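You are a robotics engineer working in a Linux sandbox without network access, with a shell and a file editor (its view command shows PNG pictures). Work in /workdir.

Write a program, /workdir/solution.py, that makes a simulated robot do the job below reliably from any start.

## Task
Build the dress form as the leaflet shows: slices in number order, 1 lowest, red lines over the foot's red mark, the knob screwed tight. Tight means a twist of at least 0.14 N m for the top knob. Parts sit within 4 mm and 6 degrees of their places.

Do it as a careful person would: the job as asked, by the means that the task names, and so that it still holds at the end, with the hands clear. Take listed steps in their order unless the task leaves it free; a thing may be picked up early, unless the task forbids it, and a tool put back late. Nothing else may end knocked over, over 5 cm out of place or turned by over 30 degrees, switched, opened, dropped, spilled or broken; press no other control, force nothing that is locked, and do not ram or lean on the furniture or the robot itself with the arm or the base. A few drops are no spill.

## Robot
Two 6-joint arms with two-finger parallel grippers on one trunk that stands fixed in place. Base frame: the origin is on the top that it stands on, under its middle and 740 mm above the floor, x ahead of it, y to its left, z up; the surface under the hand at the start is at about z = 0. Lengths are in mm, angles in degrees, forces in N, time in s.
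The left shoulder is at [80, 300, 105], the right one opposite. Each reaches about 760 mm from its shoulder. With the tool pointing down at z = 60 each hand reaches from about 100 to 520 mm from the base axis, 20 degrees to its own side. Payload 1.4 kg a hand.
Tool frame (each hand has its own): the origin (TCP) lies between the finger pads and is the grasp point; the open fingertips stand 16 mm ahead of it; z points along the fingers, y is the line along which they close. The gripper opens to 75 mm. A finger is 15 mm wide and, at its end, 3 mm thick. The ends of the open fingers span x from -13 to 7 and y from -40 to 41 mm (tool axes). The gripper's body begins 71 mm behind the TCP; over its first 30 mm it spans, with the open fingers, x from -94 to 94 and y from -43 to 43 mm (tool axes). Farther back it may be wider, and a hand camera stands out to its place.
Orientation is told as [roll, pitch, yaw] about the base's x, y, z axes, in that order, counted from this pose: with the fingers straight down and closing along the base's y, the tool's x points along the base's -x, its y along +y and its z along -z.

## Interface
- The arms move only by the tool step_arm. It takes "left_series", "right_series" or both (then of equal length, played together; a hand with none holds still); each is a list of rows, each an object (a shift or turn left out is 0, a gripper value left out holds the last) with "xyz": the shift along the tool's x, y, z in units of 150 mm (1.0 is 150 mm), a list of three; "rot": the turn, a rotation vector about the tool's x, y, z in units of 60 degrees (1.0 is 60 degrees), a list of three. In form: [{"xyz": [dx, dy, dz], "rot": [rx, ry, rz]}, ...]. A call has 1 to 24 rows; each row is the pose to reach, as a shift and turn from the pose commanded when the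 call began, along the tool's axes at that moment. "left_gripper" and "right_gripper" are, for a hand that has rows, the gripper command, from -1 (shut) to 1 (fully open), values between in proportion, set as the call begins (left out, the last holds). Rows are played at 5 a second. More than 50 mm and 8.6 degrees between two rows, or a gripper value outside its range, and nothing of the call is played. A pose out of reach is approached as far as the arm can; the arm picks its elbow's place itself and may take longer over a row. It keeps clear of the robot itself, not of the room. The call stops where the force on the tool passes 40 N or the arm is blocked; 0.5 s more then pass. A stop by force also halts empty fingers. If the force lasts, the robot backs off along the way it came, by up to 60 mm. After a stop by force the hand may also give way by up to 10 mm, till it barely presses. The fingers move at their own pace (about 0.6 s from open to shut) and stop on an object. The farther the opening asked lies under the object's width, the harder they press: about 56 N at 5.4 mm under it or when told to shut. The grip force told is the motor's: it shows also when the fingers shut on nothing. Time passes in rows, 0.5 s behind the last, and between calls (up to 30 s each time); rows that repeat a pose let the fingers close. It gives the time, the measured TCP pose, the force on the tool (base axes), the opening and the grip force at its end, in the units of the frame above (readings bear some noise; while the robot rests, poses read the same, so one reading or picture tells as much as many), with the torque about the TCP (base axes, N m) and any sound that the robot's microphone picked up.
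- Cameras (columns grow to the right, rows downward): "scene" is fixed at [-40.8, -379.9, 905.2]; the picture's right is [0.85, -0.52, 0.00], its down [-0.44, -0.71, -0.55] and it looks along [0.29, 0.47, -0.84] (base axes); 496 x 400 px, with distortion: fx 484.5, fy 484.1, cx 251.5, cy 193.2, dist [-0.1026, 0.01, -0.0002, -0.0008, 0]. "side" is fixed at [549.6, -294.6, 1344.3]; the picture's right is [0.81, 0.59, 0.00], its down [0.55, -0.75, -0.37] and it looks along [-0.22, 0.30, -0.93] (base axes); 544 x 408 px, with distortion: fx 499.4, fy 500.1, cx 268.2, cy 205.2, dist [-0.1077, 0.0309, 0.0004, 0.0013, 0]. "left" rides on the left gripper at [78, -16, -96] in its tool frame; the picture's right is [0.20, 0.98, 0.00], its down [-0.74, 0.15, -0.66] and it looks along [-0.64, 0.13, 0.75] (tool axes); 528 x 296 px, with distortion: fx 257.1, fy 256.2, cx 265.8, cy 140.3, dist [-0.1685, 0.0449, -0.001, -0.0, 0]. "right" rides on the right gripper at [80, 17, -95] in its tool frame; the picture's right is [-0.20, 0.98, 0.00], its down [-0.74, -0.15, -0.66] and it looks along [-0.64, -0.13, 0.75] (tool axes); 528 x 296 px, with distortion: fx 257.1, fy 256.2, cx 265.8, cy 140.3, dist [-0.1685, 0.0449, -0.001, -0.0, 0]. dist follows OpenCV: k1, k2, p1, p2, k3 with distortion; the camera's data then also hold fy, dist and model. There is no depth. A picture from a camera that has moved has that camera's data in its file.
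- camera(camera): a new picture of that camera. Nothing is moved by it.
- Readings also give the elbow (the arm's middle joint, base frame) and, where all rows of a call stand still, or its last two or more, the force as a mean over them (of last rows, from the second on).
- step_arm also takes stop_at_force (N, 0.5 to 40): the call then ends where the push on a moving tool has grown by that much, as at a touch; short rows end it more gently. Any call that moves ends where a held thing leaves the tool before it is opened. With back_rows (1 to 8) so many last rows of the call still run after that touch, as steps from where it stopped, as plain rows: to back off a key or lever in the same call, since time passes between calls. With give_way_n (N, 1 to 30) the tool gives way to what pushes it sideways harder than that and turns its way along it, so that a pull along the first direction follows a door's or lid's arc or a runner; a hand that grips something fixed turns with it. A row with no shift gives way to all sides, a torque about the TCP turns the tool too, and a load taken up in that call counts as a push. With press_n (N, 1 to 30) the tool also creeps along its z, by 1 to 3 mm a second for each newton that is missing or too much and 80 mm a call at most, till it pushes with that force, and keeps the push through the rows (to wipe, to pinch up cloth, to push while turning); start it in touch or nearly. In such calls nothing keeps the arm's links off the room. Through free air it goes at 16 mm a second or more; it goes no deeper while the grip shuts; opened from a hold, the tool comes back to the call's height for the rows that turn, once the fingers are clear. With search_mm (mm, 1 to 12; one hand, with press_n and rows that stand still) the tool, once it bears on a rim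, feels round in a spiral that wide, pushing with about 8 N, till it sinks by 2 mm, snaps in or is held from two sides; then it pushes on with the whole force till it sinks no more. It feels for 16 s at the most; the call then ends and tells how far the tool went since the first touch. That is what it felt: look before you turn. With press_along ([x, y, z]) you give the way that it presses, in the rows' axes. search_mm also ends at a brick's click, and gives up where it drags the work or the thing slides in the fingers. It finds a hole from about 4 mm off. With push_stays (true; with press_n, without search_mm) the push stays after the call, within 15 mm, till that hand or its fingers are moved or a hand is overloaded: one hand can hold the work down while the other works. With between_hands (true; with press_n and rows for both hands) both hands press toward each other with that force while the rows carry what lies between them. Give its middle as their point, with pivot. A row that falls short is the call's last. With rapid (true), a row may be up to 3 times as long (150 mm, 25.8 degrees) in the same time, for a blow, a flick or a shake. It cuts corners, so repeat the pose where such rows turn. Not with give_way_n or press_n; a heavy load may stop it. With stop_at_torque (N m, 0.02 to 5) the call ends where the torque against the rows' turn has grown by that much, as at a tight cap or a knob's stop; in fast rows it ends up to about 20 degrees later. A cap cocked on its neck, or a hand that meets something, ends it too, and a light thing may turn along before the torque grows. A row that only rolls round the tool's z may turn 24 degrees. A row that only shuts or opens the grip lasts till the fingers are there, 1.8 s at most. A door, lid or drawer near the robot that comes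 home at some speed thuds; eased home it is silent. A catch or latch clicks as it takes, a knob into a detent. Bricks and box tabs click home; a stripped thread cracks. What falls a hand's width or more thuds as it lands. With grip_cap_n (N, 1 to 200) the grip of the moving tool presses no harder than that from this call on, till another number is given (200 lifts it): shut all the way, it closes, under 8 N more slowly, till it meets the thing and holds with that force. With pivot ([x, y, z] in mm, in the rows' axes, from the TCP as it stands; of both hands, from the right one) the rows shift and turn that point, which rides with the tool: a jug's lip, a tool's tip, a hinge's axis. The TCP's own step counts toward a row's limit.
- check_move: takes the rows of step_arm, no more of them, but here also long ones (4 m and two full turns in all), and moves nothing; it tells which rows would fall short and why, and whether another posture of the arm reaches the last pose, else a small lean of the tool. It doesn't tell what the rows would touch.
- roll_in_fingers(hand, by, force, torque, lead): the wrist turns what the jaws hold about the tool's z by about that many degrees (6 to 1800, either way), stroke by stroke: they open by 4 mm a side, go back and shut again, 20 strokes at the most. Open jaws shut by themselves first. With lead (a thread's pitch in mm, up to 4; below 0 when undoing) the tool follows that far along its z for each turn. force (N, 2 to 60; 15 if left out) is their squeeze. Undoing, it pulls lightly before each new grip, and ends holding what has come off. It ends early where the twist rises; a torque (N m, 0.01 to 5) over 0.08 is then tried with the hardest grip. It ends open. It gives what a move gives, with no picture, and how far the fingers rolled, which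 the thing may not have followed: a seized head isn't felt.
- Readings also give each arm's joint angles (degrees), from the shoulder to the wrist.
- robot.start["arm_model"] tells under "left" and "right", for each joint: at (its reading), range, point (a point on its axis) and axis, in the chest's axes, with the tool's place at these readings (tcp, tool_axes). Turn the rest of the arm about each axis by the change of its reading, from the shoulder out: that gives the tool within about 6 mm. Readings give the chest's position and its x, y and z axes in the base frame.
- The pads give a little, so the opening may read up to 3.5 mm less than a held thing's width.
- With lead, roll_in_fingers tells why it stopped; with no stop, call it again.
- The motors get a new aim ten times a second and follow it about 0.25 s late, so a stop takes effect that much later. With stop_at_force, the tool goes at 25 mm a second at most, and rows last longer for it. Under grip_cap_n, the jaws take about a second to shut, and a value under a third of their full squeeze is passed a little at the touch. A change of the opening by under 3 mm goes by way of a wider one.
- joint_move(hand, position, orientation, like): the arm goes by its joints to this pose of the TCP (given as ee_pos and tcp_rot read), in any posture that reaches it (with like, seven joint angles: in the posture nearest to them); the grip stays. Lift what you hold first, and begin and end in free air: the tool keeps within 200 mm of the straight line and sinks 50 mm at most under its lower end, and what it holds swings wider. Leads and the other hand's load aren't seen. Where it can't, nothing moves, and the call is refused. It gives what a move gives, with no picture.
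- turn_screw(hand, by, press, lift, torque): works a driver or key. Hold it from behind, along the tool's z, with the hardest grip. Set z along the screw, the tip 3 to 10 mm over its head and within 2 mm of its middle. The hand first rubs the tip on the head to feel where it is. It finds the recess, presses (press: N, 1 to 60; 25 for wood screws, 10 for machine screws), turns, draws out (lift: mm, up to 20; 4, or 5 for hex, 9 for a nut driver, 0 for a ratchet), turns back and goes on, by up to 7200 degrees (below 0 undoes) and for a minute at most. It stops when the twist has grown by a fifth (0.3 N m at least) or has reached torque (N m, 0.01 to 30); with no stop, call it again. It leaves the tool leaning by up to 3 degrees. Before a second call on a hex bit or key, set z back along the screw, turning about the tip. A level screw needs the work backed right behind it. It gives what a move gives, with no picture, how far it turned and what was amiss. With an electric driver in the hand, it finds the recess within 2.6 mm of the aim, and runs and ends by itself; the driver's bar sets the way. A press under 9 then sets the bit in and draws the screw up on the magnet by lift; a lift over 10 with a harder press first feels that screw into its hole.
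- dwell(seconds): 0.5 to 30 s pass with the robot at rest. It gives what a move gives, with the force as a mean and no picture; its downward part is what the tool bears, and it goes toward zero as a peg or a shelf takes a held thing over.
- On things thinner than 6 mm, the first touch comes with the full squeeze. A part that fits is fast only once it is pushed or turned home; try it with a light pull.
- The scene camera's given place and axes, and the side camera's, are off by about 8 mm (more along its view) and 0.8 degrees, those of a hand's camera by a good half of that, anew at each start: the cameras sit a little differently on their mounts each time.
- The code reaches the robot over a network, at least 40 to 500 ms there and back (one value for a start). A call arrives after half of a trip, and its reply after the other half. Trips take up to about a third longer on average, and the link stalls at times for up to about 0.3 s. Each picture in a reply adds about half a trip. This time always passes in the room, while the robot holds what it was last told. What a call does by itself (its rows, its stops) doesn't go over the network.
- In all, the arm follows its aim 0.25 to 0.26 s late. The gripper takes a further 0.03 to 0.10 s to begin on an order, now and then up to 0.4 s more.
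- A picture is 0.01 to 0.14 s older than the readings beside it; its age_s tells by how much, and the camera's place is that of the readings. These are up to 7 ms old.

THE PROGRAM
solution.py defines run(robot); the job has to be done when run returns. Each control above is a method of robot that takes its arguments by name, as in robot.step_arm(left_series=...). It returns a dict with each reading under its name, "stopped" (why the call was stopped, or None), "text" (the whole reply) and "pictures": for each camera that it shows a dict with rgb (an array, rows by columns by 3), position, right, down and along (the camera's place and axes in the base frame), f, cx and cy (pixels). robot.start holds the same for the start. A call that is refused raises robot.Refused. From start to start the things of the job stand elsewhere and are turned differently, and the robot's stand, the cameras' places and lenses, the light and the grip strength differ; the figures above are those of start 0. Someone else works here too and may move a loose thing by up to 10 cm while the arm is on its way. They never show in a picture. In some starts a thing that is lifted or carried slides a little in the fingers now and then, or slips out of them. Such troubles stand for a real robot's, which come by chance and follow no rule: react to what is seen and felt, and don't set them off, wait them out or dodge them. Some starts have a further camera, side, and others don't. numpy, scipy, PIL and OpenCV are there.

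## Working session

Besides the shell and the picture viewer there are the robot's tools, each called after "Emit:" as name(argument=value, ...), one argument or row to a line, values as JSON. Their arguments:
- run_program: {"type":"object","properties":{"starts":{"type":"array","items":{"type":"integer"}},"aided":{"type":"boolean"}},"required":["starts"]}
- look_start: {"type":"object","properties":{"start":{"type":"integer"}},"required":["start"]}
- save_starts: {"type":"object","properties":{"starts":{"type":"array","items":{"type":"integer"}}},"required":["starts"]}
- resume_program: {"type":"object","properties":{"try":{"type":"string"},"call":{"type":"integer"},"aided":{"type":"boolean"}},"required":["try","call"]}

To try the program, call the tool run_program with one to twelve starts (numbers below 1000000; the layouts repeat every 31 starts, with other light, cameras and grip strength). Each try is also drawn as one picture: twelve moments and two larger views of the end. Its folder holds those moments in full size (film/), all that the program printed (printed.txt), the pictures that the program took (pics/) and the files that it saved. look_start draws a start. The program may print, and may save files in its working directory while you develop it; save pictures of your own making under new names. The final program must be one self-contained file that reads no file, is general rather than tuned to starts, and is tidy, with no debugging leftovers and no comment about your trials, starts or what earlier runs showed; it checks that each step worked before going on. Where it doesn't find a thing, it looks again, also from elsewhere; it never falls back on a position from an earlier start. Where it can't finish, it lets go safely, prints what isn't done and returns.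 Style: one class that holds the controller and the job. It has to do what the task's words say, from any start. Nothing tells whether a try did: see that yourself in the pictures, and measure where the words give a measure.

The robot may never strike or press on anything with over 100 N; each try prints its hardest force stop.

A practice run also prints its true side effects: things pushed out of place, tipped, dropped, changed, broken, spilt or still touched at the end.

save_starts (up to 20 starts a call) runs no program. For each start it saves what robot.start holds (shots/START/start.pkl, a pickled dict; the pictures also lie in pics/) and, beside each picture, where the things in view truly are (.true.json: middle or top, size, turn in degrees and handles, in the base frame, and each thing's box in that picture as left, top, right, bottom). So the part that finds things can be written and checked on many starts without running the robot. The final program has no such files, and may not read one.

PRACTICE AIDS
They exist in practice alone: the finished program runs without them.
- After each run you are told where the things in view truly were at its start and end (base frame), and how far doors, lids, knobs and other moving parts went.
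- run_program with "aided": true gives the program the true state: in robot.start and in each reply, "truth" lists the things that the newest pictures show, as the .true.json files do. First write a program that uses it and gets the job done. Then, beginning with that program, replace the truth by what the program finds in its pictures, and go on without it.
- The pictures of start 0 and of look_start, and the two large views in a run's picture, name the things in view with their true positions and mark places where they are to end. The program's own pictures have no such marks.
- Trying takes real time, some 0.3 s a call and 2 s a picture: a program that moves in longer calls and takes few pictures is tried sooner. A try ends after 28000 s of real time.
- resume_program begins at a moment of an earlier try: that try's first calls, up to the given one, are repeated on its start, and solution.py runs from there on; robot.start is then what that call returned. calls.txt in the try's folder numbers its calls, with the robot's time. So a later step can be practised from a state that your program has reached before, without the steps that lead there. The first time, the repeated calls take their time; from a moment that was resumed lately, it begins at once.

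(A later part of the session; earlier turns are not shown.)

```bash
cd /workdir; sed -n 255,295p src/c_arm.py; cat src/e_find.py
```

```text
        """After a stop the commanded pose is known only roughly; a joint move sets it outright."""
        point, axes = self.chain(hand, self.aim[hand])[:2]
        angles = Rotation.from_matrix(axes @ FINGERS_DOWN).as_euler("xyz", degrees=True)
        with contextlib.suppress(self.robot.Refused):
            self.note(self.robot.joint_move(hand=hand, position=point.tolist(), orientation=angles.tolist(),
                                            like=list(self.reading[hand + "_joint angles"])))
            self.aim_lost.discard(hand)

    def slide(self, hand, point, axes=None, stride=15, lag=4):
        """Moves the tool along a straight line, the command leading it by its present lag, up to so many mm."""
        here, here_axes = self.pose(hand)
        turn = np.zeros(3) if axes is None else to_rotvec(here_axes.T @ axes)
        count = int(max(length(point - here) / stride, length(turn) / 5)) + 1
        parts = np.arange(count + 1)[:, None] / count
        path = self.joints_for(hand, here + parts * (point - here), here_axes @ from_rotvec(parts * turn))
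        path += self.joints(hand) - path[0]
        if self.joint_room(hand, path[1:]).min() < -1.5:
            raise Trouble(f"a pose is out of the {hand} arm's reach")
        (sent, read), (sent_axes, read_axes) = self.chain(hand, np.array([self.aim[hand], path[0]]))[:2]
        trailing = length(np.r_[sent - read, 1.5 * to_rotvec(sent_axes @ read_axes.T), 0.01])
        way = np.clip(self.way[hand] + (path[-1] - path[max(count - 3, 0)]) / 0.3, -1, 1)
        lead = (self.aim[hand] - path[0]) * min(1, lag / trailing) + 0.12 * (way - self.way[hand])
        if not self.follow(hand, np.vstack([path[1:], path[-1]]) + lead, 40):
            raise Trouble(f"the {hand} arm was stopped")

    def settle(self, hand, point, axes, within=0.7):
        """Corrects the pose until friction leaves no more than a small error."""
        for _ in range(4):
            here, here_axes = self.pose(hand)
            if length(point - here) < within and length(to_rotvec(here_axes.T @ axes)) < 0.8:
                break
            self.slide(hand, point, axes, lag=7)

    def grip(self, hand, opening, force=FULL_GRIP):
        """Sets the fingers, the arm at rest, and waits for them."""
        self.play(hand, [self.aim[hand]] * (4 if force == FULL_GRIP else 6), opening, grip_cap_n=force)

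    def rise(self, hand, height):
        """Lifts the tool straight up, tilting it outward no more than the arm needs."""
        here, axes = self.pose(hand)
        radial = rot(2, self.radial(hand, here))

    # ---------------------------------------------------------------- finding things

    def observe(self, view, name):
        """Looks for a thing where it is believed to be and learns from it. Gives the fit, if it is in sight."""
        self.fade(view.hand, view.q)
        point, axes, jacobian = self.relative(view, name)
        if not (0.5 * length(point) < point[2] < 600 and length(self.project(view, point) - [264, 148]) < 290):
            return None
        if name == "rod":
            # Its shiny faces may vanish against the background, so they tell nothing sure about its yaw.
            jacobian[:, self.slots["foot"][2]] = 0
        floor = np.diag([0.15, 0.15, 0.2 + 0.004 * point[2], 0.7, 0.7, 0.7]) ** 2
        expected = jacobian @ self.spread @ jacobian.T + floor
        slack = np.diag([1, 1, 1, 0.3, 0.3, 0.3]) ** 2
        found = self.fit(view, self.shapes[name], point, axes, expected + slack, self.cover(view, name))
        on_table = name in self.known and name not in self.stacked
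        if found is None or found.share < {"foot": 0.3, "rod": 0.06}.get(name, 0.55 if on_table else 0.12):
            return None
        change = np.linalg.solve(np.linalg.inv(expected) + found.information, found.pull)
        found.surprise = np.sqrt(change @ np.linalg.solve(expected, change))
        found.good = found.score > 0.4 and found.agreement > 0.4 and found.surprise < 6
        if found.good:
            self.learn(jacobian, found, floor)
        return found

    def observe_fingers(self, view):
        """Learns from the fingers' outline how the camera sits on the hand."""
        point, axes, jacobian = self.relative(view, "tool")
        floor = np.diag([0.3, 0.3, 0.8, 0.5, 0.5, 0.5]) ** 2
        cover = np.full_like(view.hand_depth, 1e4)
        cover[-80:] = 1
        found = self.fit(view, self.fingers(view.opening), point, axes, jacobian @ self.spread @ jacobian.T + floor, cover)
        if found and found.score > 0.5:
            self.learn(jacobian, found, floor)
        return found

    def cover(self, view, name):
        """Depth of what may hide a thing: the hand, its load, and the form as far as it is built."""
        depth = view.hand_depth.copy()
        for other in ["foot", "rod"] + self.stacked if "foot" in self.known else []:
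            if other != name:
                self.draw(view, depth, self.shapes[other], *self.relative(view, other)[:2])
        return depth

    def from_above(self, view, height, step):
        """A view laid out on a level plane, y growing with the row: colours, where they are valid, and the grid."""
        x, y = (np.arange(0, size, step, np.float32) + low for low, size in zip(ROOM_CORNER[:2], ROOM_SIZE))
        grid = np.dstack(np.broadcast_arrays(x, y[:, None], np.float32(height))).astype(np.float32)
        camera, turn = self.camera_pose(view)
        points = (grid - np.float32(camera)) @ np.float32(turn)
        pixels = self.project(view, points)
        free = np.float32(cv2.erode(view.hand_depth, np.ones((7, 7))) > 1e3)
        valid = (self.sample(free, pixels) > 0.99) & (length(points) < 2.6 * (camera[2] - height))
        colour = self.sample(view.light, pixels)
        colour[~valid] = np.median(view.light, (0, 1))
        return colour, valid, grid

    @staticmethod
    def peaks(response, count, apart):
        """Rows and columns of the highest local maxima."""
        row, column = np.nonzero((response == cv2.dilate(response, np.ones((apart, apart)))) & (response > 0))
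        best = np.argsort(-response[row, column])[:count]
        return list(zip(row[best], column[best]))

    def spot_slices(self, view):
        """The slices that a view shows, known by their marks: name, place, yaw and likeness."""
        colour, valid, grid = self.from_above(view, SLICE_HEIGHT, 1.5)
        detail = self.markings(colour)
        inner, outer = (cv2.GaussianBlur(colour[..., 0], (0, 0), size) for size in (1.7, 4))
        holes = (outer - inner) * outer
        spots = [(column + dx, row + dy) for row, column in self.peaks(holes * valid, 25, 5)
                 for dx in (-0.5, 0.0, 0.5) for dy in (-0.5, 0.0, 0.5)]
        if not spots:
            return []
        layers = cv2.split(detail)
        patches = np.array([np.dstack([cv2.getRectSubPix(layer, (65, 65), spot) for layer in layers]).ravel()
                            for spot in spots])
        patterns, weights = self.patterns
        likeness = patches @ patterns.T / np.sqrt(patches ** 2 @ weights.T + 1e-6)
        camera, turn = self.camera_pose(view)
        sightings = []
        while likeness.max() > 0.53:
            spot, pattern = np.unravel_index(np.argmax(likeness), likeness.shape)
            point = grid[0, 0] + np.r_[1.5 * np.array(spots[spot]), 0]
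            sightings.append(SimpleNamespace(name=SLICES[pattern // 72], place=np.r_[point[:2], 5 * (pattern % 72)],
                                             likeness=likeness.max(), view=view, ray=unit(point - camera) @ turn))
            likeness[length(np.array(spots) - spots[spot]) < 20] = 0
        return sightings

    def calibrate_roughly(self, views):
        """Fits the arms' errors and the slices' places to the rays along which the slices' holes were seen."""
        start, stiffness = self.state.copy(), np.linalg.inv(self.spread)
        for scales in ((60, 40, 25, 15, 10, 6), (10, 6, 4, 3)):
            sightings = [sighting for view in views for sighting in self.spot_slices(view)]
            for name in {sighting.name for sighting in sightings}:
                own = [sighting for sighting in sightings if sighting.name == name]
                places = np.array([sighting.place for sighting in own])
                support = (length(places[:, None, :2] - places[:, :2]) < 1.5 * scales[0]) @ [s.likeness ** 6 for s in own]
                self.put(name, places[np.argmax(support + [s.likeness / 100 for s in own])], 0)
                stiffness[self.slots[name][:2], self.slots[name][:2]] = 1e-4
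                stiffness[self.slots[name][2], self.slots[name][2]] = 1 / 4 ** 2
                start[self.slots[name]] = self.state[self.slots[name]]
            for scale in scales:
                information, pull = stiffness.copy(), stiffness @ (start - self.state)
                for sighting in sightings:
                    point, axes, jacobian = self.relative(sighting.view, sighting.name)
                    rim = SLICE_HEIGHT * axes[:, 2]
                    across = np.eye(3) - np.outer(sighting.ray, sighting.ray)
                    lever = across @ (jacobian[:3] + np.radians(np.cross(jacobian[3:].T, rim)).T)
                    miss = -across @ (point + rim)
                    weight = 1 / (1 + (length(miss) / scale) ** 2) ** 2 / (0.7 * scale) ** 2
                    information += weight * lever.T @ lever
                    pull += weight * lever.T @ miss
                self.state += np.linalg.solve(information, pull)
        self.spread = np.linalg.inv(information)

    def overhead(self, views):
        """The median of the views, laid out just above the table at 3 mm a pixel; also where that is valid."""
        colours, valid, grids = map(np.array, zip(*(self.from_above(view, 10, 3) for view in views)))
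        middle = np.maximum(valid.sum(0) - 1, 0) // 2
        ranked = np.sort(colours + 9 * (~valid & valid.any(0))[..., None], 0)
        return np.float32(np.take_along_axis(ranked, middle[None, ..., None], 0)[0]), valid.any(0), grids[0]

    @staticmethod
    def busyness(colour):
        """Near 0 where a view from above is as plain as the table, near 1 on outlines."""
        slope = np.square(np.gradient(np.log(colour + 0.08), axis=(0, 1))).sum((0, -1))
        return slope / (slope + 0.08 ** 2)

    def spot_turned(self, name, views):
        """Places, not far from the other things, where the views show a circle like the thing's upper rim."""
        radius, height = max(PROFILES[name], key=lambda corner: corner[0] + corner[1] / 4)
        directions = count = 0
        for view in views:
            colour, valid, grid = self.from_above(view, height, 2)
            dy, dx = np.gradient(np.log(colour + 0.08), axis=(0, 1))
            valid = ndimage.binary_erosion(valid)
            power = (dx * dx + dy * dy).mean(-1) + 0.02 ** 2
            directions = directions + np.array([dx * dx - dy * dy, 2 * dx * dy]).mean(-1) * valid / power
            count = count + valid
        y, x = 2 * np.mgrid[-30:31, -30:31]
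        ring, angle = np.exp(-((np.hypot(x, y) - radius) / 2) ** 2), 2 * np.arctan2(y, x)
        response = sum(cv2.filter2D(layer / (count + 0.3), -1, ring * wave)
                       for layer, wave in zip(directions, (np.cos(angle), np.sin(angle))))
        response[length(grid[..., None, :2] - self.first_places).min(-1) > 260] = 0
        for other in self.known - set(self.stacked):
            response[length(grid[..., :2] - self.place(other)[0][:2]) < 0.8 * self.shapes[other].radius + 8] = 0
        return [np.r_[grid[spot][:2], 0] for spot in self.peaks(response, 8, 11)]

    def mark_yaw(self, place, views):
        """The foot's yaw, by the redness round its top."""
        yaws = np.arange(0, 360, 3)
        ring = np.r_[place[:2], 0] + rot(2, yaws) @ np.mean(FOOT_MARK, 0)
        redness = 0
        for view in views:
            camera, turn = self.camera_pose(view)
            colour = self.sample(view.light, self.project(view, (ring - camera) @ turn))
            redness = redness + np.maximum(colour[:, 0] - 1.7 * colour[:, 1], 0)
        return yaws[np.argmax(ndimage.gaussian_filter1d(redness, 3, mode="wrap"))]

    def mistaken(self, name, views, middle):
        """Knob and neck are alike in size; tells whether the views show the other one's shade round a point."""
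        shades = []
        for view in views:
            camera, turn = self.camera_pose(view)
            pixels = self.project(view, (middle - camera) @ turn + 8 * rot(2, np.arange(0, 360, 20))[..., 0])
            if (self.sample(view.hand_depth, pixels) > 1e3).all():
                shades.append(np.median(self.sample(view.light, pixels)) / np.median(view.light[view.hand_depth > 1e3]))
        return bool(shades) and name == ("knob" if np.median(shades) > 0.8 else "neck")

    def try_place(self, name, place, views):
        """How well the views bear out that a thing is at a place; the filter is left as it was."""
        saved = self.state.copy(), self.spread.copy(), dict(self.posture), set(self.known)
        self.put(name, place, [4, 4, 5])
        scores = []
        for view in sorted(views, key=lambda view: length(self.relative(view, name)[0])):
            found = self.observe(view, name)
            if found:
                scores.append(found.score * found.agreement * (1 if found.good else 0.5))
            if len(scores) == 5 or (len(scores) == 3 and max(scores) < 0.15):
                break
        place = self.state[self.slots[name]]
        self.state, self.spread, self.posture, self.known = saved
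        return sum(scores) / (len(scores) + 0.3) * (not self.mistaken(name, views, np.r_[place[:2], 14])), place

    def find(self, name, views, share=0.0):
        """Searches the views for a thing, which must score this share of what it first did. Tells if it was found."""
        self.known.discard(name)
        if name in SLICES:
            places = [seen.place for view in views for seen in self.spot_slices(view) if seen.name == name]
        else:
            places = self.spot_turned(name, views)
        if name == "foot":
            places = [np.r_[place[:2], self.mark_yaw(place, views)] for place in places]
        trials = [self.try_place(name, place, views) for place in places]
        score, place = max(trials, key=lambda trial: trial[0], default=(0, None))
        if score < max(0.25, share * self.first_scores.get(name, 0)):
            return False
        if not share:
            self.first_scores[name] = score
        self.put(name, place, [2, 2, 4])
        for view in views:
            self.observe(view, name)
        return True

    def spot_strays(self, name, views):
        """Points on the table where the views show something of a part's size that no known thing explains."""
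        colour, valid = (cv2.resize(np.float32(layer).swapaxes(0, 1), self.table.shape[::-1], interpolation=cv2.INTER_AREA)
                         for layer in self.overhead(views)[:2])
        tone, cells, posts = np.log(colour + 0.08), self.cells() + ROOM_CELL / 2, self.posts()
        free = (valid > 0.9) & (self.table > 5) & ((length(cells[..., None, :] - posts[:, :2]) - posts[:, 2]).min(-1) > 4)
        odd = 0
        for _ in range(3):
            plain = np.dstack([free * (1 - odd) + 1e-6] * 3)
            table = cv2.GaussianBlur(tone * plain, (0, 0), 6) / cv2.GaussianBlur(plain, (0, 0), 6)
            odd = 1 - 1 / (1 + (length(tone - table) / 0.3) ** 4)
        odd = cv2.GaussianBlur(np.float32(free * odd), (0, 0), 0.5 * self.shapes[name].radius / ROOM_CELL)
        return [cells[peak] for peak in self.peaks(odd, 6, 7) if odd[peak] > 0.1]

    @staticmethod
    def cells():
        return ROOM_CORNER[:2] + ROOM_CELL * np.dstack(np.indices(ROOM_SIZE[:2] // ROOM_CELL))

    def match_lie(self, name, views, lie, doubt):
        """The best of many random changes of a part's middle and axes, by the edges in all views."""
        shape = self.shapes[name]
        changes = doubt * self.random.normal(size=(800, 6)) * self.random.random((800, 1)) ** 0.3
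        changes[0] = 0
        arm = shape.height / 2 * lie.axes[:, 2]
        at_base = changes - np.c_[np.cross(np.radians(changes[:, 3:]), arm), 0 * changes[:, 3:]]
        scores, weight = np.zeros(len(changes)), 30
        for view in views:
            camera, turn = self.camera_pose(view)
            edges = self.visible_edges(view, shape, (lie.middle - arm - camera) @ turn, turn.T @ lie.axes, view.cover)
            if edges.share > 0.2:
                scores += edges.weight.sum() * self.agreement(view, edges, at_base @ np.kron(np.eye(2), turn))
                weight += edges.weight.sum()
        best = changes[np.argmax(scores)]
        return SimpleNamespace(middle=lie.middle + best[:3], axes=from_rotvec(best[3:]) @ lie.axes,
                               score=scores.max() / weight, evidence=scores.max() - 0.25 * weight)

    def make_out(self, name, views, near):
        """How a part lies near a point, on whichever side and maybe on top of another: middle, axes and score."""
        def remoteness(view):
            camera, turn = self.camera_pose(view)
            point, view.cover = (middle - camera) @ turn, self.cover(view, name)
            return length(point) + 1000 * (self.sample(view.cover, self.project(view, point[None]))[0] < point[2] - 30)

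        middle = np.r_[near[:2], 14]
        views = sorted(views, key=remoteness)[:4]
        lies = [SimpleNamespace(middle=middle, axes=rot(2, yaw) @ rot(1, pitch))
                for yaw in range(0, 360, 20) for pitch in (0, 180 if name in SLICES else 90)]
        doubt = np.array([9, 9, 8, 10, 10, 8]) * (1.0 if name in SLICES else 0.7)
        for scale, kept in ((1, 36), (0.7, 24), (0.5, 14), (0.35, 10), (0.2, 6), (0.12, 4), (0.07, 2)):
            lies = sorted((self.match_lie(name, views, lie, scale * doubt) for lie in lies[:kept]),
                          key=lambda lie: -lie.evidence)
        best = lies[0]
        if best.middle[2] + (self.corners(name) @ best.axes[2]).min() < -6 or self.mistaken(name, views, best.middle):
            best.score = best.evidence = 0
        return best

    def corners(self, name):
        """The corners of a part's faces, from its middle."""
        return self.shapes[name].faces[:, 0] - self.shapes[name].height / 2 * UP

    def likely_spots(self, name, views):
        """Where a lost part may be, by these views: first if it stands as it should, then in any way at all."""
        if self.find(name, views, 0.65):
            yield self.place(name)[0]
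        self.known.discard(name)
        sightings = [seen for view in views for seen in self.spot_slices(view)]
        spots = [seen.place[:2] for seen in sorted(sightings, key=lambda seen: -seen.likeness) if seen.name == name][:2]
        spots += [spot for spot in self.spot_strays(name, views) if not any(
            seen.name != name and seen.likeness > 0.62 and length(seen.place[:2] - spot) < 20 for seen in sightings)]
        lies = sorted((self.make_out(name, views, spot) for spot in spots), key=lambda lie: -lie.evidence)
        yield from [lie.middle for lie in lies[:3] if lie.score > 0.3]

    def tall_points(self, views):
        """Points on whatever stands up from the table, from features that two views share."""
        features = []
        for view in views:
            lens = view.picture
            keys, looks = cv2.SIFT_create(800).detectAndCompute(lens["rgb"], np.uint8(view.hand_depth > 1e3))
            if len(keys) > 10:
                matrix = np.array([[lens["f"], 0, lens["cx"]], [0, lens["fy"], lens["cy"]], [0, 0, 1]])
                flat = cv2.undistortPoints(cv2.KeyPoint_convert(keys), matrix, np.array(lens["dist"]))[:, 0]
                camera, turn = self.camera_pose(view)
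                features.append((camera, unit(np.c_[flat, np.ones(len(flat))]) @ turn.T, unit(looks)))
        points = [np.zeros((0, 3))]
        for (camera, rays, looks), (camera2, rays2, looks2) in itertools.combinations(features, 2):
            unlike = 1 - looks @ looks2.T
            best, second = np.partition(unlike, 1, 1)[:, :2].T
            rays2 = rays2[unlike.argmin(1)]
            normal = np.cross(rays, rays2)
            depth = (np.cross(camera2 - camera, rays2) * normal).sum(-1) / (length(normal) ** 2 + 1e-9)
            met = (best < 0.5 * second) & (np.abs(unit(normal) @ (camera2 - camera)) < 2) & (length(normal) > 0.15)
            points.append((camera + depth[:, None] * rays)[met & (depth > 100)])
        points = np.vstack(points)
        points = points[(points[:, 2] > 30) & (points[:, 2] < 290)]
        return points[cKDTree(points).query_ball_point(points, 30, return_length=True) > 3]

    def map_room(self, views):
        """Maps the free table, and the distance of every point from what else is there."""
        colour, valid, grid = self.overhead(views)
        beside = np.min([length(grid[..., :2] - [x, y]) - radius for x, y, radius, _ in self.posts()[len(ROBOT_POSTS):]], 0)
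        colour = cv2.medianBlur(colour, 5)
        ratio = np.log((colour + 0.08) / (np.median(colour[(beside > 12) & (beside < 30)], 0) + 0.08))
        table = ((self.busyness(colour) < 0.6) & valid & (np.abs(ratio.mean(-1) + 0.2) < 0.47)
                 & (np.ptp(ratio, axis=-1) < 0.18) | (beside < 12))
        disc = np.hypot(*np.mgrid[-6:7, -6:7]) < 6.5
        regions = ndimage.label(ndimage.binary_erosion(table, disc))[0]
        table = ndimage.binary_dilation(np.isin(regions, regions[beside < 0]) & (regions > 0), disc)
        blobs = ndimage.label(~table)[0]
        table |= (np.bincount(blobs.ravel()) < 200)[blobs]
        size = tuple(ROOM_SIZE[1::-1] // ROOM_CELL)
        self.table = cv2.resize(ndimage.distance_transform_edt(table).T * 3, size, interpolation=cv2.INTER_AREA)
        points = self.tall_points(views)
        points = points[length(np.abs(points[:, :2]) - [60, 300]) > 160]
        cells = np.clip((points[:, :2] - ROOM_CORNER[:2]) // ROOM_CELL, 0, np.array(size[::-1]) - 1).astype(int)
        heights = np.full(self.table.shape, 45.0)
        np.maximum.at(heights, tuple(cells.T), points[:, 2])
        crowded = ndimage.uniform_filter(np.float32(heights > 60), 7) > 0.15
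        self.set_room(np.where((self.table < 2) | crowded & (heights > 60), ndimage.maximum_filter(heights, (3, 7)), -100))

    def set_room(self, heights):
        free = np.arange(0, ROOM_SIZE[2], ROOM_CELL) > heights[..., None]
        self.room = ROOM_CELL * (ndimage.distance_transform_edt(free) - 0.5)

    def posts(self, skip=()):
        """Upright cylinders round the arms' bases, the camera pole and the things: x, y, radius, height."""
        posts = list(ROBOT_POSTS)
        for name in sorted(self.known.union(self.stacked) - set(skip) - {held.name for held in self.held.values() if held}):
            stacked = name in self.stacked
            if stacked and "foot" in skip:
                continue
            shape, (point, axes) = self.shapes[name], self.place("foot" if stacked else name)
            top, width = shape.height + (self.seat(name) if stacked else 0), np.abs(shape.faces[..., 1]).max()
            if name == "foot":
                posts += [(*point[:2], shape.radius, 16), (*point[:2], 20, top), (*point[:2], 7, ROD_TOP)]
            else:
                posts += [(*(point + end * (shape.radius - width) * axes[:, 0])[:2], width + 1, top)
                          for end in ((-1, 0, 1) if name in SLICES else (0,))]
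        return np.array(posts)

    def seat(self, name=None):
        """The height at which a part, or else the next one, sits on the rod."""
        below = self.stacked if name is None else PARTS[:PARTS.index(name)]
        return sum(self.shapes[part].height for part in ["foot"] + below)
```

```bash
cd /workdir; cat src/f_plan.py
```

```text
    # ---------------------------------------------------------------- planning

    def grip_line(self, name, turn):
        """A part's width between the pads when the hand heads so far from its yaw, and the middle of that width."""
        spans = self.shapes[name].spans[np.round(np.asarray(turn) / 5).astype(int) % 72]
        return np.ptp(spans, axis=-1), spans.mean(-1)

    def open_for(self, name, turn=0):
        return min(np.max(self.grip_line(name, turn)[0]) + 18, FULL_OPEN)

    @staticmethod
    def tip_depth(axes):
        """How far the fingertips reach below the TCP."""
        return -(FINGER[-1, 0] * axes[..., 2, 2:] + FINGER[-1, 1:3] * axes[..., 2, :1]).min(-1)

    def grasp_pose(self, name, place, turn, tilt, height=0):
        """The tool's pose to grip a part at a place, heading so many degrees from the part's yaw."""
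        yaw, turn, tilt, height = np.broadcast_arrays(place[..., 2], turn, tilt, height)
        axes = hand_axes(yaw + turn, tilt)
        offset = np.stack([np.full(yaw.shape, -2.5), self.grip_line(name, turn)[1],
                           height + TIP_HEIGHTS.get(name, 2.0) + self.tip_depth(axes)], -1)
        return place * [1, 1, 0] + apply(rot(2, yaw + turn), offset), axes

    def table_margin(self, hand, name, point, axes, opening):
        """The room to come in along the fingers, grip and lift a part; putting it down needs the same."""
        back = -APPROACH * axes[..., 2]
        points = np.stack([point, point + back / 3, point + back, point + APPROACH * UP], -2)
        return self.margin(hand, points, axes[..., None, :, :], opening, [name])

    def pick_margin(self, hand, name, place, turn, tilt):
        return self.table_margin(hand, name, *self.grasp_pose(name, place, turn, tilt), self.open_for(name, turn))

    def rod_margin(self, hand, name, foot, turn, tilt):
        """The room to bring a part over the rod and down it."""
        heights = np.array([ROD_TOP + 15, max(self.seat(name), ROD_TOP - 85)])
        points, axes = self.grasp_pose(name, foot[..., None, :], np.asarray(turn)[..., None],
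                                       np.asarray(tilt)[..., None], heights)
        return self.margin(hand, points, axes, self.open_for(name), [name, "foot"])

    @staticmethod
    def turns(name, step=10):
        """A slice is gripped across its depth, a turned part from any side."""
        return np.arange(0, 360, 180 if name in SLICES else step)

    def rod_grasps(self, hand, name, places, foot, step=10):
        """Margins by place, turn and tilt of the grips with which a part can also go on the rod."""
        turns = self.turns(name, step)[:, None]
        at_rod = self.rod_margin(hand, name, foot, turns, ROD_TILTS)
        at_rod = at_rod if name in SLICES else at_rod.max(0)
        return np.minimum(self.pick_margin(hand, name, places[..., None, None, :], turns, ROD_TILTS), at_rod)

    def plan_grasp(self, name):
        """A turn and tilt for the building hand to take a part straight to the rod, if there is one."""
        place, turns = self.state[self.slots[name]], self.turns(name)
        margins = self.rod_grasps(self.builder, name, place, self.state[self.slots["foot"]])
        aside = np.abs(wrap(place[2] + turns - self.radial(self.builder, place)))[:, None]
        turn, tilt = np.unravel_index(np.argmax(np.minimum(margins, 12) - aside / 60 - ROD_TILTS / 10), margins.shape)
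        return (turns[turn], ROD_TILTS[tilt]) if margins[turn, tilt] > 2.5 else None

    def free_spots(self, name, gap):
        """Points on the table among the parts' places where a thing has this gap all round."""
        cells = np.argwhere(self.table > self.shapes[name].radius + 12)
        spots = ROOM_CORNER[:2] + ROOM_CELL * (cells + 0.5)
        posts = self.posts([name])
        posts[:, 2] += 35 * (posts[:, 3] > 100)
        free = (length(spots[:, None] - posts[:, :2]) - posts[:, 2]).min(1) > self.shapes[name].radius + gap
        return spots[free & (length(spots[:, None] - self.first_places).min(1) < 130)]

    def free_places(self, name, count):
        """Random free spots for a part, each with a random yaw."""
        spots = self.free_spots(name, 12)
        if not len(spots):
            raise Trouble(f"there is no room on the table for the {name}")
        return np.c_[spots[self.random.integers(len(spots), size=count)], self.random.uniform(0, 360, count)]

    def waiting_places(self, name):
        """Free places for a part, and what each is worth for taking it on to the rod; the best come first."""
        places = self.free_places(name, 500)
        onward = self.rod_grasps(self.builder, name, places, self.state[self.slots["foot"]], 90).max((1, 2))
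        order = np.argsort(-onward)
        worth = np.clip(onward, -15, 10) - 8 * (onward < 4) - length((places - self.state[self.slots[name]])[:, :2]) / 100
        return places[order], worth[order]

    def plan_move(self, name, places, worths):
        """A hand, turn and tilt to take a part up with, so that it can be laid at one of these places."""
        place, count = self.state[self.slots[name]], max(60, (worths > -4).sum())
        grips, plans = [], []
        for hand, turn in itertools.product(self.fit_hands(), range(0, 360, 15)):
            if self.grip_line(name, turn)[0] < FULL_OPEN - 8:
                skew = abs(self.skew(name, turn))
                margins = np.minimum(self.pick_margin(hand, name, place, turn, TABLE_TILTS), 10)
                ease = margins - 4 * (skew > 0) - skew / 30 - np.abs(TABLE_TILTS - 15) / 20
                grips += [(ease[k], margins[k], hand, turn, TABLE_TILTS[k]) for k in np.argsort(-ease)[:3]]
        for ease, margin, hand, turn, tilt in sorted(grips, reverse=True)[:12]:
            room = np.minimum(self.pick_margin(hand, name, places[:count], turn, tilt), margin)
            worth = worths[:count] + ease - margin + room - 20 * (room < min(margin, 2)) - 20 * (room < 2)
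            plans.append((worth.max(), room[np.argmax(worth)], hand, turn, tilt))
        _, room, *plan = max(plans, key=lambda plan: plan[0])
        if room < -16:
            raise Trouble(f"no hand can get at the {name}")
        return plan

    @staticmethod
    def lean_cost(name, axis_rise):
        """Grows with a part's lean when it is let go, up to where it would no longer topple upright."""
        lean = np.degrees(np.arccos(np.clip(axis_rise, -1, 1)))
        return 25 * np.minimum(lean / (72 if name in SLICES else 38), 1.2) ** 2

    def plan_rescue(self, name, lie):
        """A grip on a fallen part with which it can be turned nearest to upright: hand, pose, opening, part's axes."""
        axis, tilts = lie.axes[:, 2], np.arange(-44, 45, 8)
        bed = lie.axes @ rot(1, 180 * (axis[2] < 0)) if abs(axis[2]) > 0.7 else rot(2, bearing(axis))
        corners = self.corners(name) @ lie.axes.T @ bed
        ups = hand_axes(0, np.linspace(-1, 1, 25) * (80 if name in SLICES else 50))[:, 2]
        plans = []
        for hand, quarter, skew in itertools.product(self.fit_hands(), range(0, 360, 90), (-15, 0, 15)):
            axes = hand_axes(quarter + skew, tilts)
            across = corners @ axes[0, :, 1]
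            if np.ptp(across) > FULL_OPEN - 8:
                continue
            heights = corners[:, 2].min() + 2 + 10 * length(bed[2, :2]) + self.tip_depth(axes)
            points = lie.middle + ((across.min() + across.max()) / 2 * axes[..., 1] + np.outer(heights, UP)) @ bed.T
            axes, opening = bed @ axes, min(np.ptp(across) + 18, FULL_OPEN)
            room = self.table_margin(hand, name, points, axes, opening)
            for ends in [lie.axes] + [lie.axes @ rot(1, 180)] * (name in REVERSIBLE):
                worth = (np.minimum(room, 6) + 3 * np.minimum(room, 0) - abs(skew) / 3 + 4 * self.random.random(len(room))
                         - self.lean_cost(name, (ends[:, 2] @ axes @ ups.T).max(-1)))
                k = np.argmax(worth)
                plans.append((worth[k], room[k], hand, points[k], axes[k], opening, ends))
        _, room, *plan = max(plans, key=lambda plan: plan[0], default=(0, -np.inf))
        if room < -16:
            raise Trouble(f"no hand can get at the fallen {name}")
        return plan

    def plan_release(self, hand):
        """The tool's pose to let a leaning part topple upright, or else to leave it where the hand can tilt freely."""
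        held, (offset, turn) = self.held[hand], self.load_pose(hand)
        shape, tilts = self.shapes[held.name], np.arange(-84, 85, 7)
        ups = hand_axes(0, tilts)[:, 2]
        middle = ups @ (offset + shape.height / 2 * turn[:, 2])
        body = np.vstack([BODY_BALLS, CAMERA_BALLS])
        heights = np.maximum(-middle - (self.corners(held.name) @ turn.T @ ups.T).min(0),
                             (6 + body[:, 3] - ups @ body[:, :3].T).max(-1))
        places = self.free_places(held.name, 300)
        points = places[:, None] * [1, 1, 0] + np.outer(heights, UP)
        axes = hand_axes(places[:, 2:], tilts)
        room = np.minimum(self.table_margin(hand, held.name, points, axes, held.opening), 6)
        posts = self.posts()
        alone = (length(places[:, None, :2] - posts[:, :2]) - posts[:, 2]).min(1) - shape.radius
        spacious = np.minimum(alone, 50) / 6 + np.maximum(room[:, np.abs(tilts) == 35].min(1), -10) / 2
        worth = (room - 50 * (room < 2) + spacious[:, None] - self.lean_cost(held.name, ups @ turn[:, 2])
                 - 4 * (heights + middle) / shape.radius)
        best = np.unravel_index(np.argmax(worth), worth.shape)
        return points[best], axes[best]

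    @staticmethod
    def skew(name, turn):
        """How far a grip is from the one across a slice's depth."""
        return wrap(2 * turn) / 2 * (name in SLICES)

    def fit_hands(self):
        """The hands whose errors are known well enough to work with."""
        return [hand for hand in SIDE if np.sqrt(self.spread.diagonal()[self.slots[hand][3:6]]).max() < 1.5]

    def foot_grasp_pose(self, way, turn, tilt):
        """The tool's pose on the rod when the foot has changed its x, y and yaw and been lifted by so much."""
        foot = self.state[self.slots["foot"]] + way[..., :3]
        return foot * [1, 1, 0] + (FOOT_GRIP_HEIGHT + way[..., 3:]) * UP, hand_axes(foot[..., 2] + turn, tilt)

    def plan_foot_stroke(self, goal):
        """The grip on the rod that takes the foot nearest to its goal: hand, turn, tilt, and the foot's way.

        The way is a row of changes of x, y and yaw and of lifts. A grip may be skew: the rod turns to meet it.
        """
        foot = self.state[self.slots["foot"]]
        wanted, far = wrap(goal[2] - foot[2]), length((goal - foot)[:2])
        turn, skew, tilt, swing, shift = (grid.ravel() for grid in np.meshgrid(
            range(0, 360, 90), [-18, 0, 18], [38, 46, 60], np.r_[-80:81:10, wanted], [0, 1] if far > 10 else [0]))
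        swing = np.where(swing == wanted, np.clip(wanted - skew, -80, 80), swing)
        shares = np.clip(np.linspace(-0.2, 1.2, 8), 0, 1)
        ways = np.dstack([np.outer(shift, shares)[..., None] * (goal - foot)[:2], skew[:, None] + np.outer(swing, shares),
                          np.outer(shift, [0] + 6 * [FOOT_LIFT] + [0])])
        points, axes = self.foot_grasp_pose(ways[:, [0, *range(8), 7]], turn[:, None], tilt[:, None])
        points[:, [0, -1]] -= ROD_APPROACH * axes[..., 2][:, [0, -1]]
        gain = shift * (far + 30) - np.abs(wrap(wanted - skew - swing)) - np.abs(skew) / 2 - tilt / 8
        plans = []
        for hand in self.fit_hands():
            margins = self.margin(hand, points, axes, ROD_OPENING, ["foot"])
            worth = gain + 12 * np.minimum(margins, 5) - 30 * (hand != self.builder) + 3 * self.random.random(len(gain))
            best = np.argmax(worth)
            plans.append((worth[best], margins[best], hand, turn[best], tilt[best], ways[best]))
        _, room, *plan = max(plans, key=lambda plan: plan[0])
        if room < 0:
            raise Trouble("no hand can get at the rod")
        return plan

    def plan_foot(self):
        """Chooses the building hand, and a place and yaw for the foot at which that hand can work the rod."""
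        foot = self.state[self.slots["foot"]]
        spots = self.free_spots("foot", 10)
        posts = self.posts(["foot"])
        gaps = length(np.linspace(foot[:2], spots, 12)[..., None, :] - posts[:, :2]) - posts[:, 2] - self.shapes["foot"].radius
        scrapes = np.maximum(np.minimum(gaps[0], 4) - gaps, 0).max((0, 2))
        chosen = np.argsort(scrapes + length(spots - foot[:2]) / 20 + self.random.uniform(0, 20, len(spots)))[:120]
        spots, scrapes = np.vstack([foot[:2], spots[chosen]]), np.r_[0, scrapes[chosen]][:, None]
        moved = length(spots - foot[:2])[:, None]
        loose = [name for name in PARTS if name in self.known and name not in self.stacked]
        plans = []
        for hand in self.fit_hands():
            direct = {name: self.pick_margin(hand, name, self.state[self.slots[name]], self.turns(name, 30)[:, None],
                                             ROD_TILTS[1:3]).max(-1) > 3 for name in loose}
            facing = np.c_[spots, self.radial(hand, spots)]
            sweep = (self.rod_margin(hand, "knob", facing[:, None], np.arange(-40, 41, 10), ROD_TILTS[2]) > 3).sum(1)
            for turn in (0, 180):
                yaws = np.c_[np.full(len(spots), foot[2]), facing[:, 2:] - turn + np.array([-15, 0, 15])]
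                places = np.dstack([np.repeat(spots[:, None], 4, 1), yaws])
                room = self.rod_margin(hand, SLICES[0], places[..., None, :], turn, ROD_TILTS[1:3])
                turned = np.abs(wrap(yaws - foot[2]))
                regrips = sum(not (ok[turn // 180] if name in SLICES else ok.any()) for name, ok in direct.items())
                worth = (2 * np.minimum(room, [8, 14]).mean(-1) + 1.5 * np.minimum(sweep, 8)[:, None] - regrips / 2
                         - 6 * (moved > 0) - moved / 60 - scrapes - 2 * (turned > 0) - turned / 90)
                plans.append((worth.max(), hand, places.reshape(-1, 3)[np.argmax(worth)]))
        return max(plans, key=lambda plan: plan[0])[1:]

    def viewpoints(self, hand, target, distance, tilts):
        """Joint readings, with their headings, that show a point just beyond the fingertips."""
        heading, tilt = (grid.ravel() for grid in np.meshgrid(np.arange(-100, 101, 10), tilts))
        heading = heading + self.radial(hand, target)
        axes = hand_axes(heading, tilt)
        for share in (1, 0.85, 0.7):
            sight = self.mount[hand][0] + share * distance * np.array([-0.43, 0.1 * SIDE[hand], 0.897])
            points = (target - apply(axes, sight))[:, None]
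            good = (self.margin(hand, points, axes[:, None], FULL_OPEN) > 14) & (points[:, 0, 2] > 75)
            if good.sum() > 5:
                break
        return self.joints_for(hand, points[good, 0], axes[good]), heading[good]

    def knob_arc(self):
        """The tool's poses, clockwise round the knob, over the widest arc that the building hand can sweep."""
        foot = self.state[self.slots["foot"]]
        turns = self.radial(self.builder, foot) - foot[2] + KNOB_STEP * np.arange(6, -7, -1)
        arcs = []
        for tilt in ROD_TILTS:
            runs = ndimage.label(self.rod_margin(self.builder, "knob", foot, turns, tilt) > 2)[0]
            arcs += [(turns[runs == run], tilt) for run in range(1, runs.max() + 1)]
        turns, tilt = max(arcs, key=lambda arc: len(arc[0]), default=([], 0))
        if len(turns) < 3:
            raise Trouble("the hand has no room to turn the knob")
        return self.grasp_pose("knob", foot, turns, tilt, self.seat("knob") + 2)
```

```bash
cd /workdir; sed -n 1,270p src/g_job.py
```

```text
    # ---------------------------------------------------------------- looking round

    def survey(self, scatter=0):
        """Views of the whole table from both hands."""
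        views = []
        for hand in ("right", "left"):
            self.use(hand)
            for q in SURVEY:
                self.travel(hand, q + scatter * self.random.uniform(-1, 1, 6) * [1, 0, 0, 0, 1, 1], 0)
                views.append(self.look(hand))
        return views

    def explore(self):
        """Learns the arms' errors, finds the things and maps the room, keeping high until that is known."""
        self.set_room(np.where(length(np.abs(self.cells()) - [60, 300]) > 150, 270, -100))
        for hand in SIDE:
            self.rise(hand, 315)
        views = self.survey()
        self.calibrate_roughly(views)
        if not self.known:
            raise Trouble("no slice is in sight")
        for index, view in enumerate(views):
            if index % len(SURVEY) < 2:
                self.observe_fingers(view)
            for name in sorted(self.known):
                self.observe(view, name)
        for name in SLICES + ["foot", "collar", "knob", "neck", "stem", "hem plate"]:
            if name not in self.known:
                self.find(name, views)
            self.first_places = np.array([self.place(known)[0][:2] for known in self.known])
        self.map_room(views)

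    def views_of(self, target, distance, tilts, count):
        """Views of a point, by the building hand if it can: the handiest one, or several from different sides."""
        for hand in sorted(self.fit_hands(), key=lambda hand: hand != self.builder):
            choices, headings = self.viewpoints(hand, target, distance, tilts)
            if len(choices):
                self.use(hand)
                for share in np.linspace(0.1, 0.9, count):
                    aside = np.abs(headings - np.quantile(headings, share)) * (count > 1)
                    self.travel(hand, choices[np.argmin(length(choices - self.aim[hand]) + 10 * aside)])
                    yield self.look(hand)
                return

    def looks_for(self, name):
        """Sets of views in which to search for a thing: round where it last was, then all over the table."""
        views = list(self.views_of(self.place(name)[0], 380, range(-20, 21, 10), 3)) if self.place(name)[0].any() else []
        if views:
            yield views
        yield self.survey(10)

    def search(self, name, rescues=0):
        """Looks for a thing that is not where it was, and stands it up if it has fallen. Tells if it was found."""
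        self.known.discard(name)
        if name == "foot":
            return any(self.find(name, views, 0.7) for views in self.looks_for(name))
        for spot in (spot for views in self.looks_for(name) for spot in self.likely_spots(name, views)):
            views = list(self.views_of(spot, 250, range(-20, 31, 10), 4))
            if not views:
                continue
            lie = self.make_out(name, views, spot)
            raised = lie.score > 0.4 and lie.middle[2] > self.shapes[name].height / 2 + 4
            if (rescues or not raised) and self.find(name, views, 0.75):
                return True
            if lie.score > 0.4:
                if rescues > 3:
                    raise Trouble(f"the {name} won't stand upright")
                self.rescue(name, lie)
                return self.search(name, rescues + 1)
        return False

    def locate(self, name):
        if name not in self.known and not self.search(name):
            raise Trouble(f"the {name} is not to be found")

    def observe_form(self, view):
        """Learns from the rod, the foot and the top of the stack. Tells which of them the view bears out."""
        names = SLICES[-1:] + ["neck", "collar"] if "knob" in self.stacked else ["foot"] + self.stacked[-2:] + ["rod"]
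        for retry in (True, False):
            fits = {name: self.observe(view, name) for name in names}
            seen = {name for name, found in fits.items() if found and found.good}
            if seen or not retry or not any(fits.values()):
                return seen
            self.unsettle("foot", 3)

    def check_foot(self):
        """Looks at the foot from two sides, and searches for it if it is not where it should be."""
        views = self.views_of(self.place("foot")[0] + 40 * UP, 330, [0, 10, 20, 30], 2)
        if not any([self.observe_form(view) - {"rod"} for view in views]):
            self.known.discard("foot")
            self.locate("foot")

    # ---------------------------------------------------------------- holding parts

    def load_pose(self, hand):
        """The held part's pose in the tool's frame."""
        place, turn = self.camera_mount(hand)
        return place + turn @ self.held[hand].point, turn @ self.held[hand].axes

    def carry_pose(self, hand, point, axes):
        """The tool's pose at which the held part has this pose."""
        offset, turn = self.load_pose(hand)
        return point - apply(axes @ turn.T, offset), axes @ turn.T

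    def load_place(self, hand):
        """Where the held part's base is."""
        point, axes = self.pose(hand)
        return point + axes @ self.load_pose(hand)[0]

    def load_balls(self, hand):
        if not self.held[hand]:
            return None
        shape, (offset, turn) = self.shapes[self.held[hand].name], self.load_pose(hand)
        rim = rot(2, np.arange(90, 450, 30))[..., 0] * (shape.spans[::6, 1:] - 6)
        centres = np.vstack([rim, [0, 0, 0]]) + shape.height / 2 * UP
        return np.c_[offset + centres @ turn.T, np.full(len(centres), max(shape.height / 2 + 2, 8))]

    def feel_load(self, hand):
        """Notices by the fingers' opening that the held part has slipped out."""
        held = self.held[hand]
        if held and self.opening(hand) < 0.5 * held.width:
            self.lose(held.name, self.load_place(hand))
            self.held[hand] = None
            raise Trouble(f"the {held.name} slipped out of the fingers")

    def measure_load(self, view, spins=()):
        """Finds in a view how the part sits in the fingers; it may have slid, spun, or swung about the closing line."""
        held, turn = self.held[view.hand], self.camera_mount(view.hand)[1]
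        frame = np.kron(np.eye(2), turn)
        pivot, best = self.relative(view, "tool")[0], None
        trials = [(0, 0, 1), *((0, spin, 3) for spin in spins), *((swing, 0, 3) for swing in (0, -12, 12, -25, 25))]
        for swing, spin, doubt in trials:
            tip = from_rotvec(swing * turn[1])
            spread = frame.T @ np.diag(np.square(doubt * np.array([1.5, 1.5, 1.5, 1.5, 2, 2]))) @ frame
            found = self.fit(view, self.shapes[held.name], pivot + tip @ (held.point - pivot),
                             tip @ held.axes @ rot(2, spin), spread, view.finger_depth)
            if found and (best is None or found.score * found.agreement > 1.1 * best.score * best.agreement):
                best = found
            if best and best.score * best.agreement > 0.85 * held.clarity:
                break
        if best is None or best.score * best.agreement < 0.15:
            raise Trouble(f"the {held.name} can't be made out in the fingers")
        held.point, held.axes, held.clarity = best.point, best.axes, best.score * best.agreement
        view.hand_depth = self.draw(view, view.finger_depth.copy(), self.shapes[held.name], held.point, held.axes)
        return best

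    def confirm(self, view, name):
        """Checks in a close view that a part still lies where it is believed to be, and refines that place."""
        self.unsettle(name, [1, 1, 1.5])
        found = self.observe(view, name)
        there = [seen for seen in self.spot_slices(view) if length(seen.place[:2] - self.place(name)[0][:2]) < 15]
        if not (found and found.good) or any(seen.name != name and seen.likeness > 0.62 for seen in there):
            self.known.discard(name)
            raise Trouble(f"the {name} is not where it was")

    def pick(self, hand, name, turn, tilt):
        """Takes a part up from the table."""
        def goal(back):
            point, axes = self.grasp_pose(name, self.state[self.slots[name]], turn, tilt)
            return point - back * axes[:, 2], axes

        self.use(hand)
        self.travel(hand, self.joints_for(hand, *goal(APPROACH)), self.open_for(name, turn))
        self.confirm(self.look(hand), name)
        self.slide(hand, *goal(28))
        view = self.look(hand)
        self.confirm(view, name)
        self.slide(hand, *goal(0), stride=8)
        self.settle(hand, *goal(0), within=1.0)
        skew = self.skew(name, turn)
        self.grip(hand, 0, GENTLE_GRIP if skew or name in TAPERED else FULL_GRIP)
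        # A slice that is gripped askew may spin toward its narrowest width.
        spins = np.linspace(0, skew, int(abs(skew) / 10) + 1)
        spins = spins[np.abs(self.opening(hand) + 2 - self.grip_line(name, turn - spins)[0]) < 5 + 3 * (skew != 0)]
        if not len(spins):
            self.grip(hand, self.open_for(name, turn))
            self.slide(hand, *goal(APPROACH))
            self.known.discard(name)
            raise Trouble(f"the fingers missed the {name}")
        self.lift(hand, name, *self.place(name), self.open_for(name, turn), turn, spins)

    def lift(self, hand, name, point, axes, opening, turn=0, spins=()):
        """Lifts a part that was gripped in this pose, and looks how it sits in the fingers."""
        camera, camera_axes = self.camera_pose(SimpleNamespace(hand=hand, q=self.joints(hand), way=self.way[hand]))
        self.held[hand] = SimpleNamespace(name=name, point=(point - camera) @ camera_axes, axes=camera_axes.T @ axes,
                                          width=self.opening(hand), clarity=0.5, opening=opening, turn=turn)
        self.rise(hand, self.pose(hand)[0][2] + APPROACH)
        self.measure_load(self.look(hand), spins)

    def rescue(self, name, lie):
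        """Takes up a fallen part as it lies and puts it down upright, or at least where that is easier to do."""
        hand, point, axes, opening, part_axes = self.plan_rescue(name, lie)
        self.put(name, np.r_[lie.middle[:2], bearing(lie.axes[:, 0])], 5)
        try:
            self.use(hand)
            self.travel(hand, self.joints_for(hand, point - APPROACH * axes[:, 2], axes), opening)
        finally:
            self.known.discard(name)
        self.slide(hand, point, axes, stride=8)
        self.settle(hand, point, axes, within=1.0)
        self.grip(hand, 0, GENTLE_GRIP)
        if self.opening(hand) < 5:
            self.grip(hand, opening)
            return self.back_off(hand)
        self.lift(hand, name, lie.middle - self.shapes[name].height / 2 * part_axes[:, 2], part_axes, opening)
        self.free_hands()

    def let_go(self, hand):
        """Opens the fingers and draws back along them."""
        held, self.held[hand] = self.held[hand], None
        self.grip(hand, held.opening if held else ROD_OPENING)
        self.back_off(hand)

    def back_off(self, hand):
        point, axes = self.pose(hand)
        ways = np.linspace(point - APPROACH * axes[:, 2], point, 12, endpoint=False)
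        reached = self.joint_room(hand, self.joints_for(hand, ways, axes)) > 0
        if reached.any():
            self.slide(hand, ways[np.argmax(reached)])

    def put_down(self, hand, place):
        """Sets the held part on the table."""
        def goal(height):
            return self.carry_pose(hand, np.r_[place[:2], height], rot(2, place[2]))

        name = self.held[hand].name
        self.travel(hand, self.joints_for(hand, *goal(APPROACH)))
        self.measure_load(self.look(hand))
        self.slide(hand, *goal(10))
        self.slide(hand, *goal(-1), stride=6)
        self.put(name, np.r_[self.load_place(hand)[:2], place[2]], [2, 2, 4])
        self.let_go(hand)
        self.confirm(self.look(hand), name)

    def lay_aside(self, hand, places, worths):
        """Puts the held part down at the best of these places that the hand has room for, as it holds the part."""
        held = self.held[hand]
        points, axes = self.carry_pose(hand, places * [1, 1, 0], rot(2, places[:, 2]))
        room = self.table_margin(hand, held.name, points, axes, held.opening)
        if room.max() < 1:
            return self.tip_out(hand)
        self.put_down(hand, places[np.argmax(worths + np.minimum(room, 10) - 40 * (room < 2))])

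    def tip_out(self, hand):
        """Lets go, close over the table, of a part that the hand can't set down flat."""
        name, (point, axes) = self.held[hand].name, self.plan_release(hand)
        self.travel(hand, self.joints_for(hand, point + APPROACH * UP, axes))
        self.slide(hand, point + UP, axes, stride=8)
        self.lose(name, point)
        self.let_go(hand)

    def free_hands(self):
        for hand, held in self.held.items():
            if held:
                self.lay_aside(hand, *self.waiting_places(held.name))

    # ---------------------------------------------------------------- the job

    def set_foot(self):
        """Turns the foot by its rod, and shifts it if need be, to where the building hand can thread the slices."""
        self.locate("foot")
        for _ in range(6):
            self.builder, goal = self.plan_foot()
            self.check_foot()
            miss = goal - self.state[self.slots["foot"]]
            if length(miss[:2]) < 10 and abs(wrap(miss[2])) < 8:
                return
            self.move_foot(*self.plan_foot_stroke(goal))
            self.check_foot()
```

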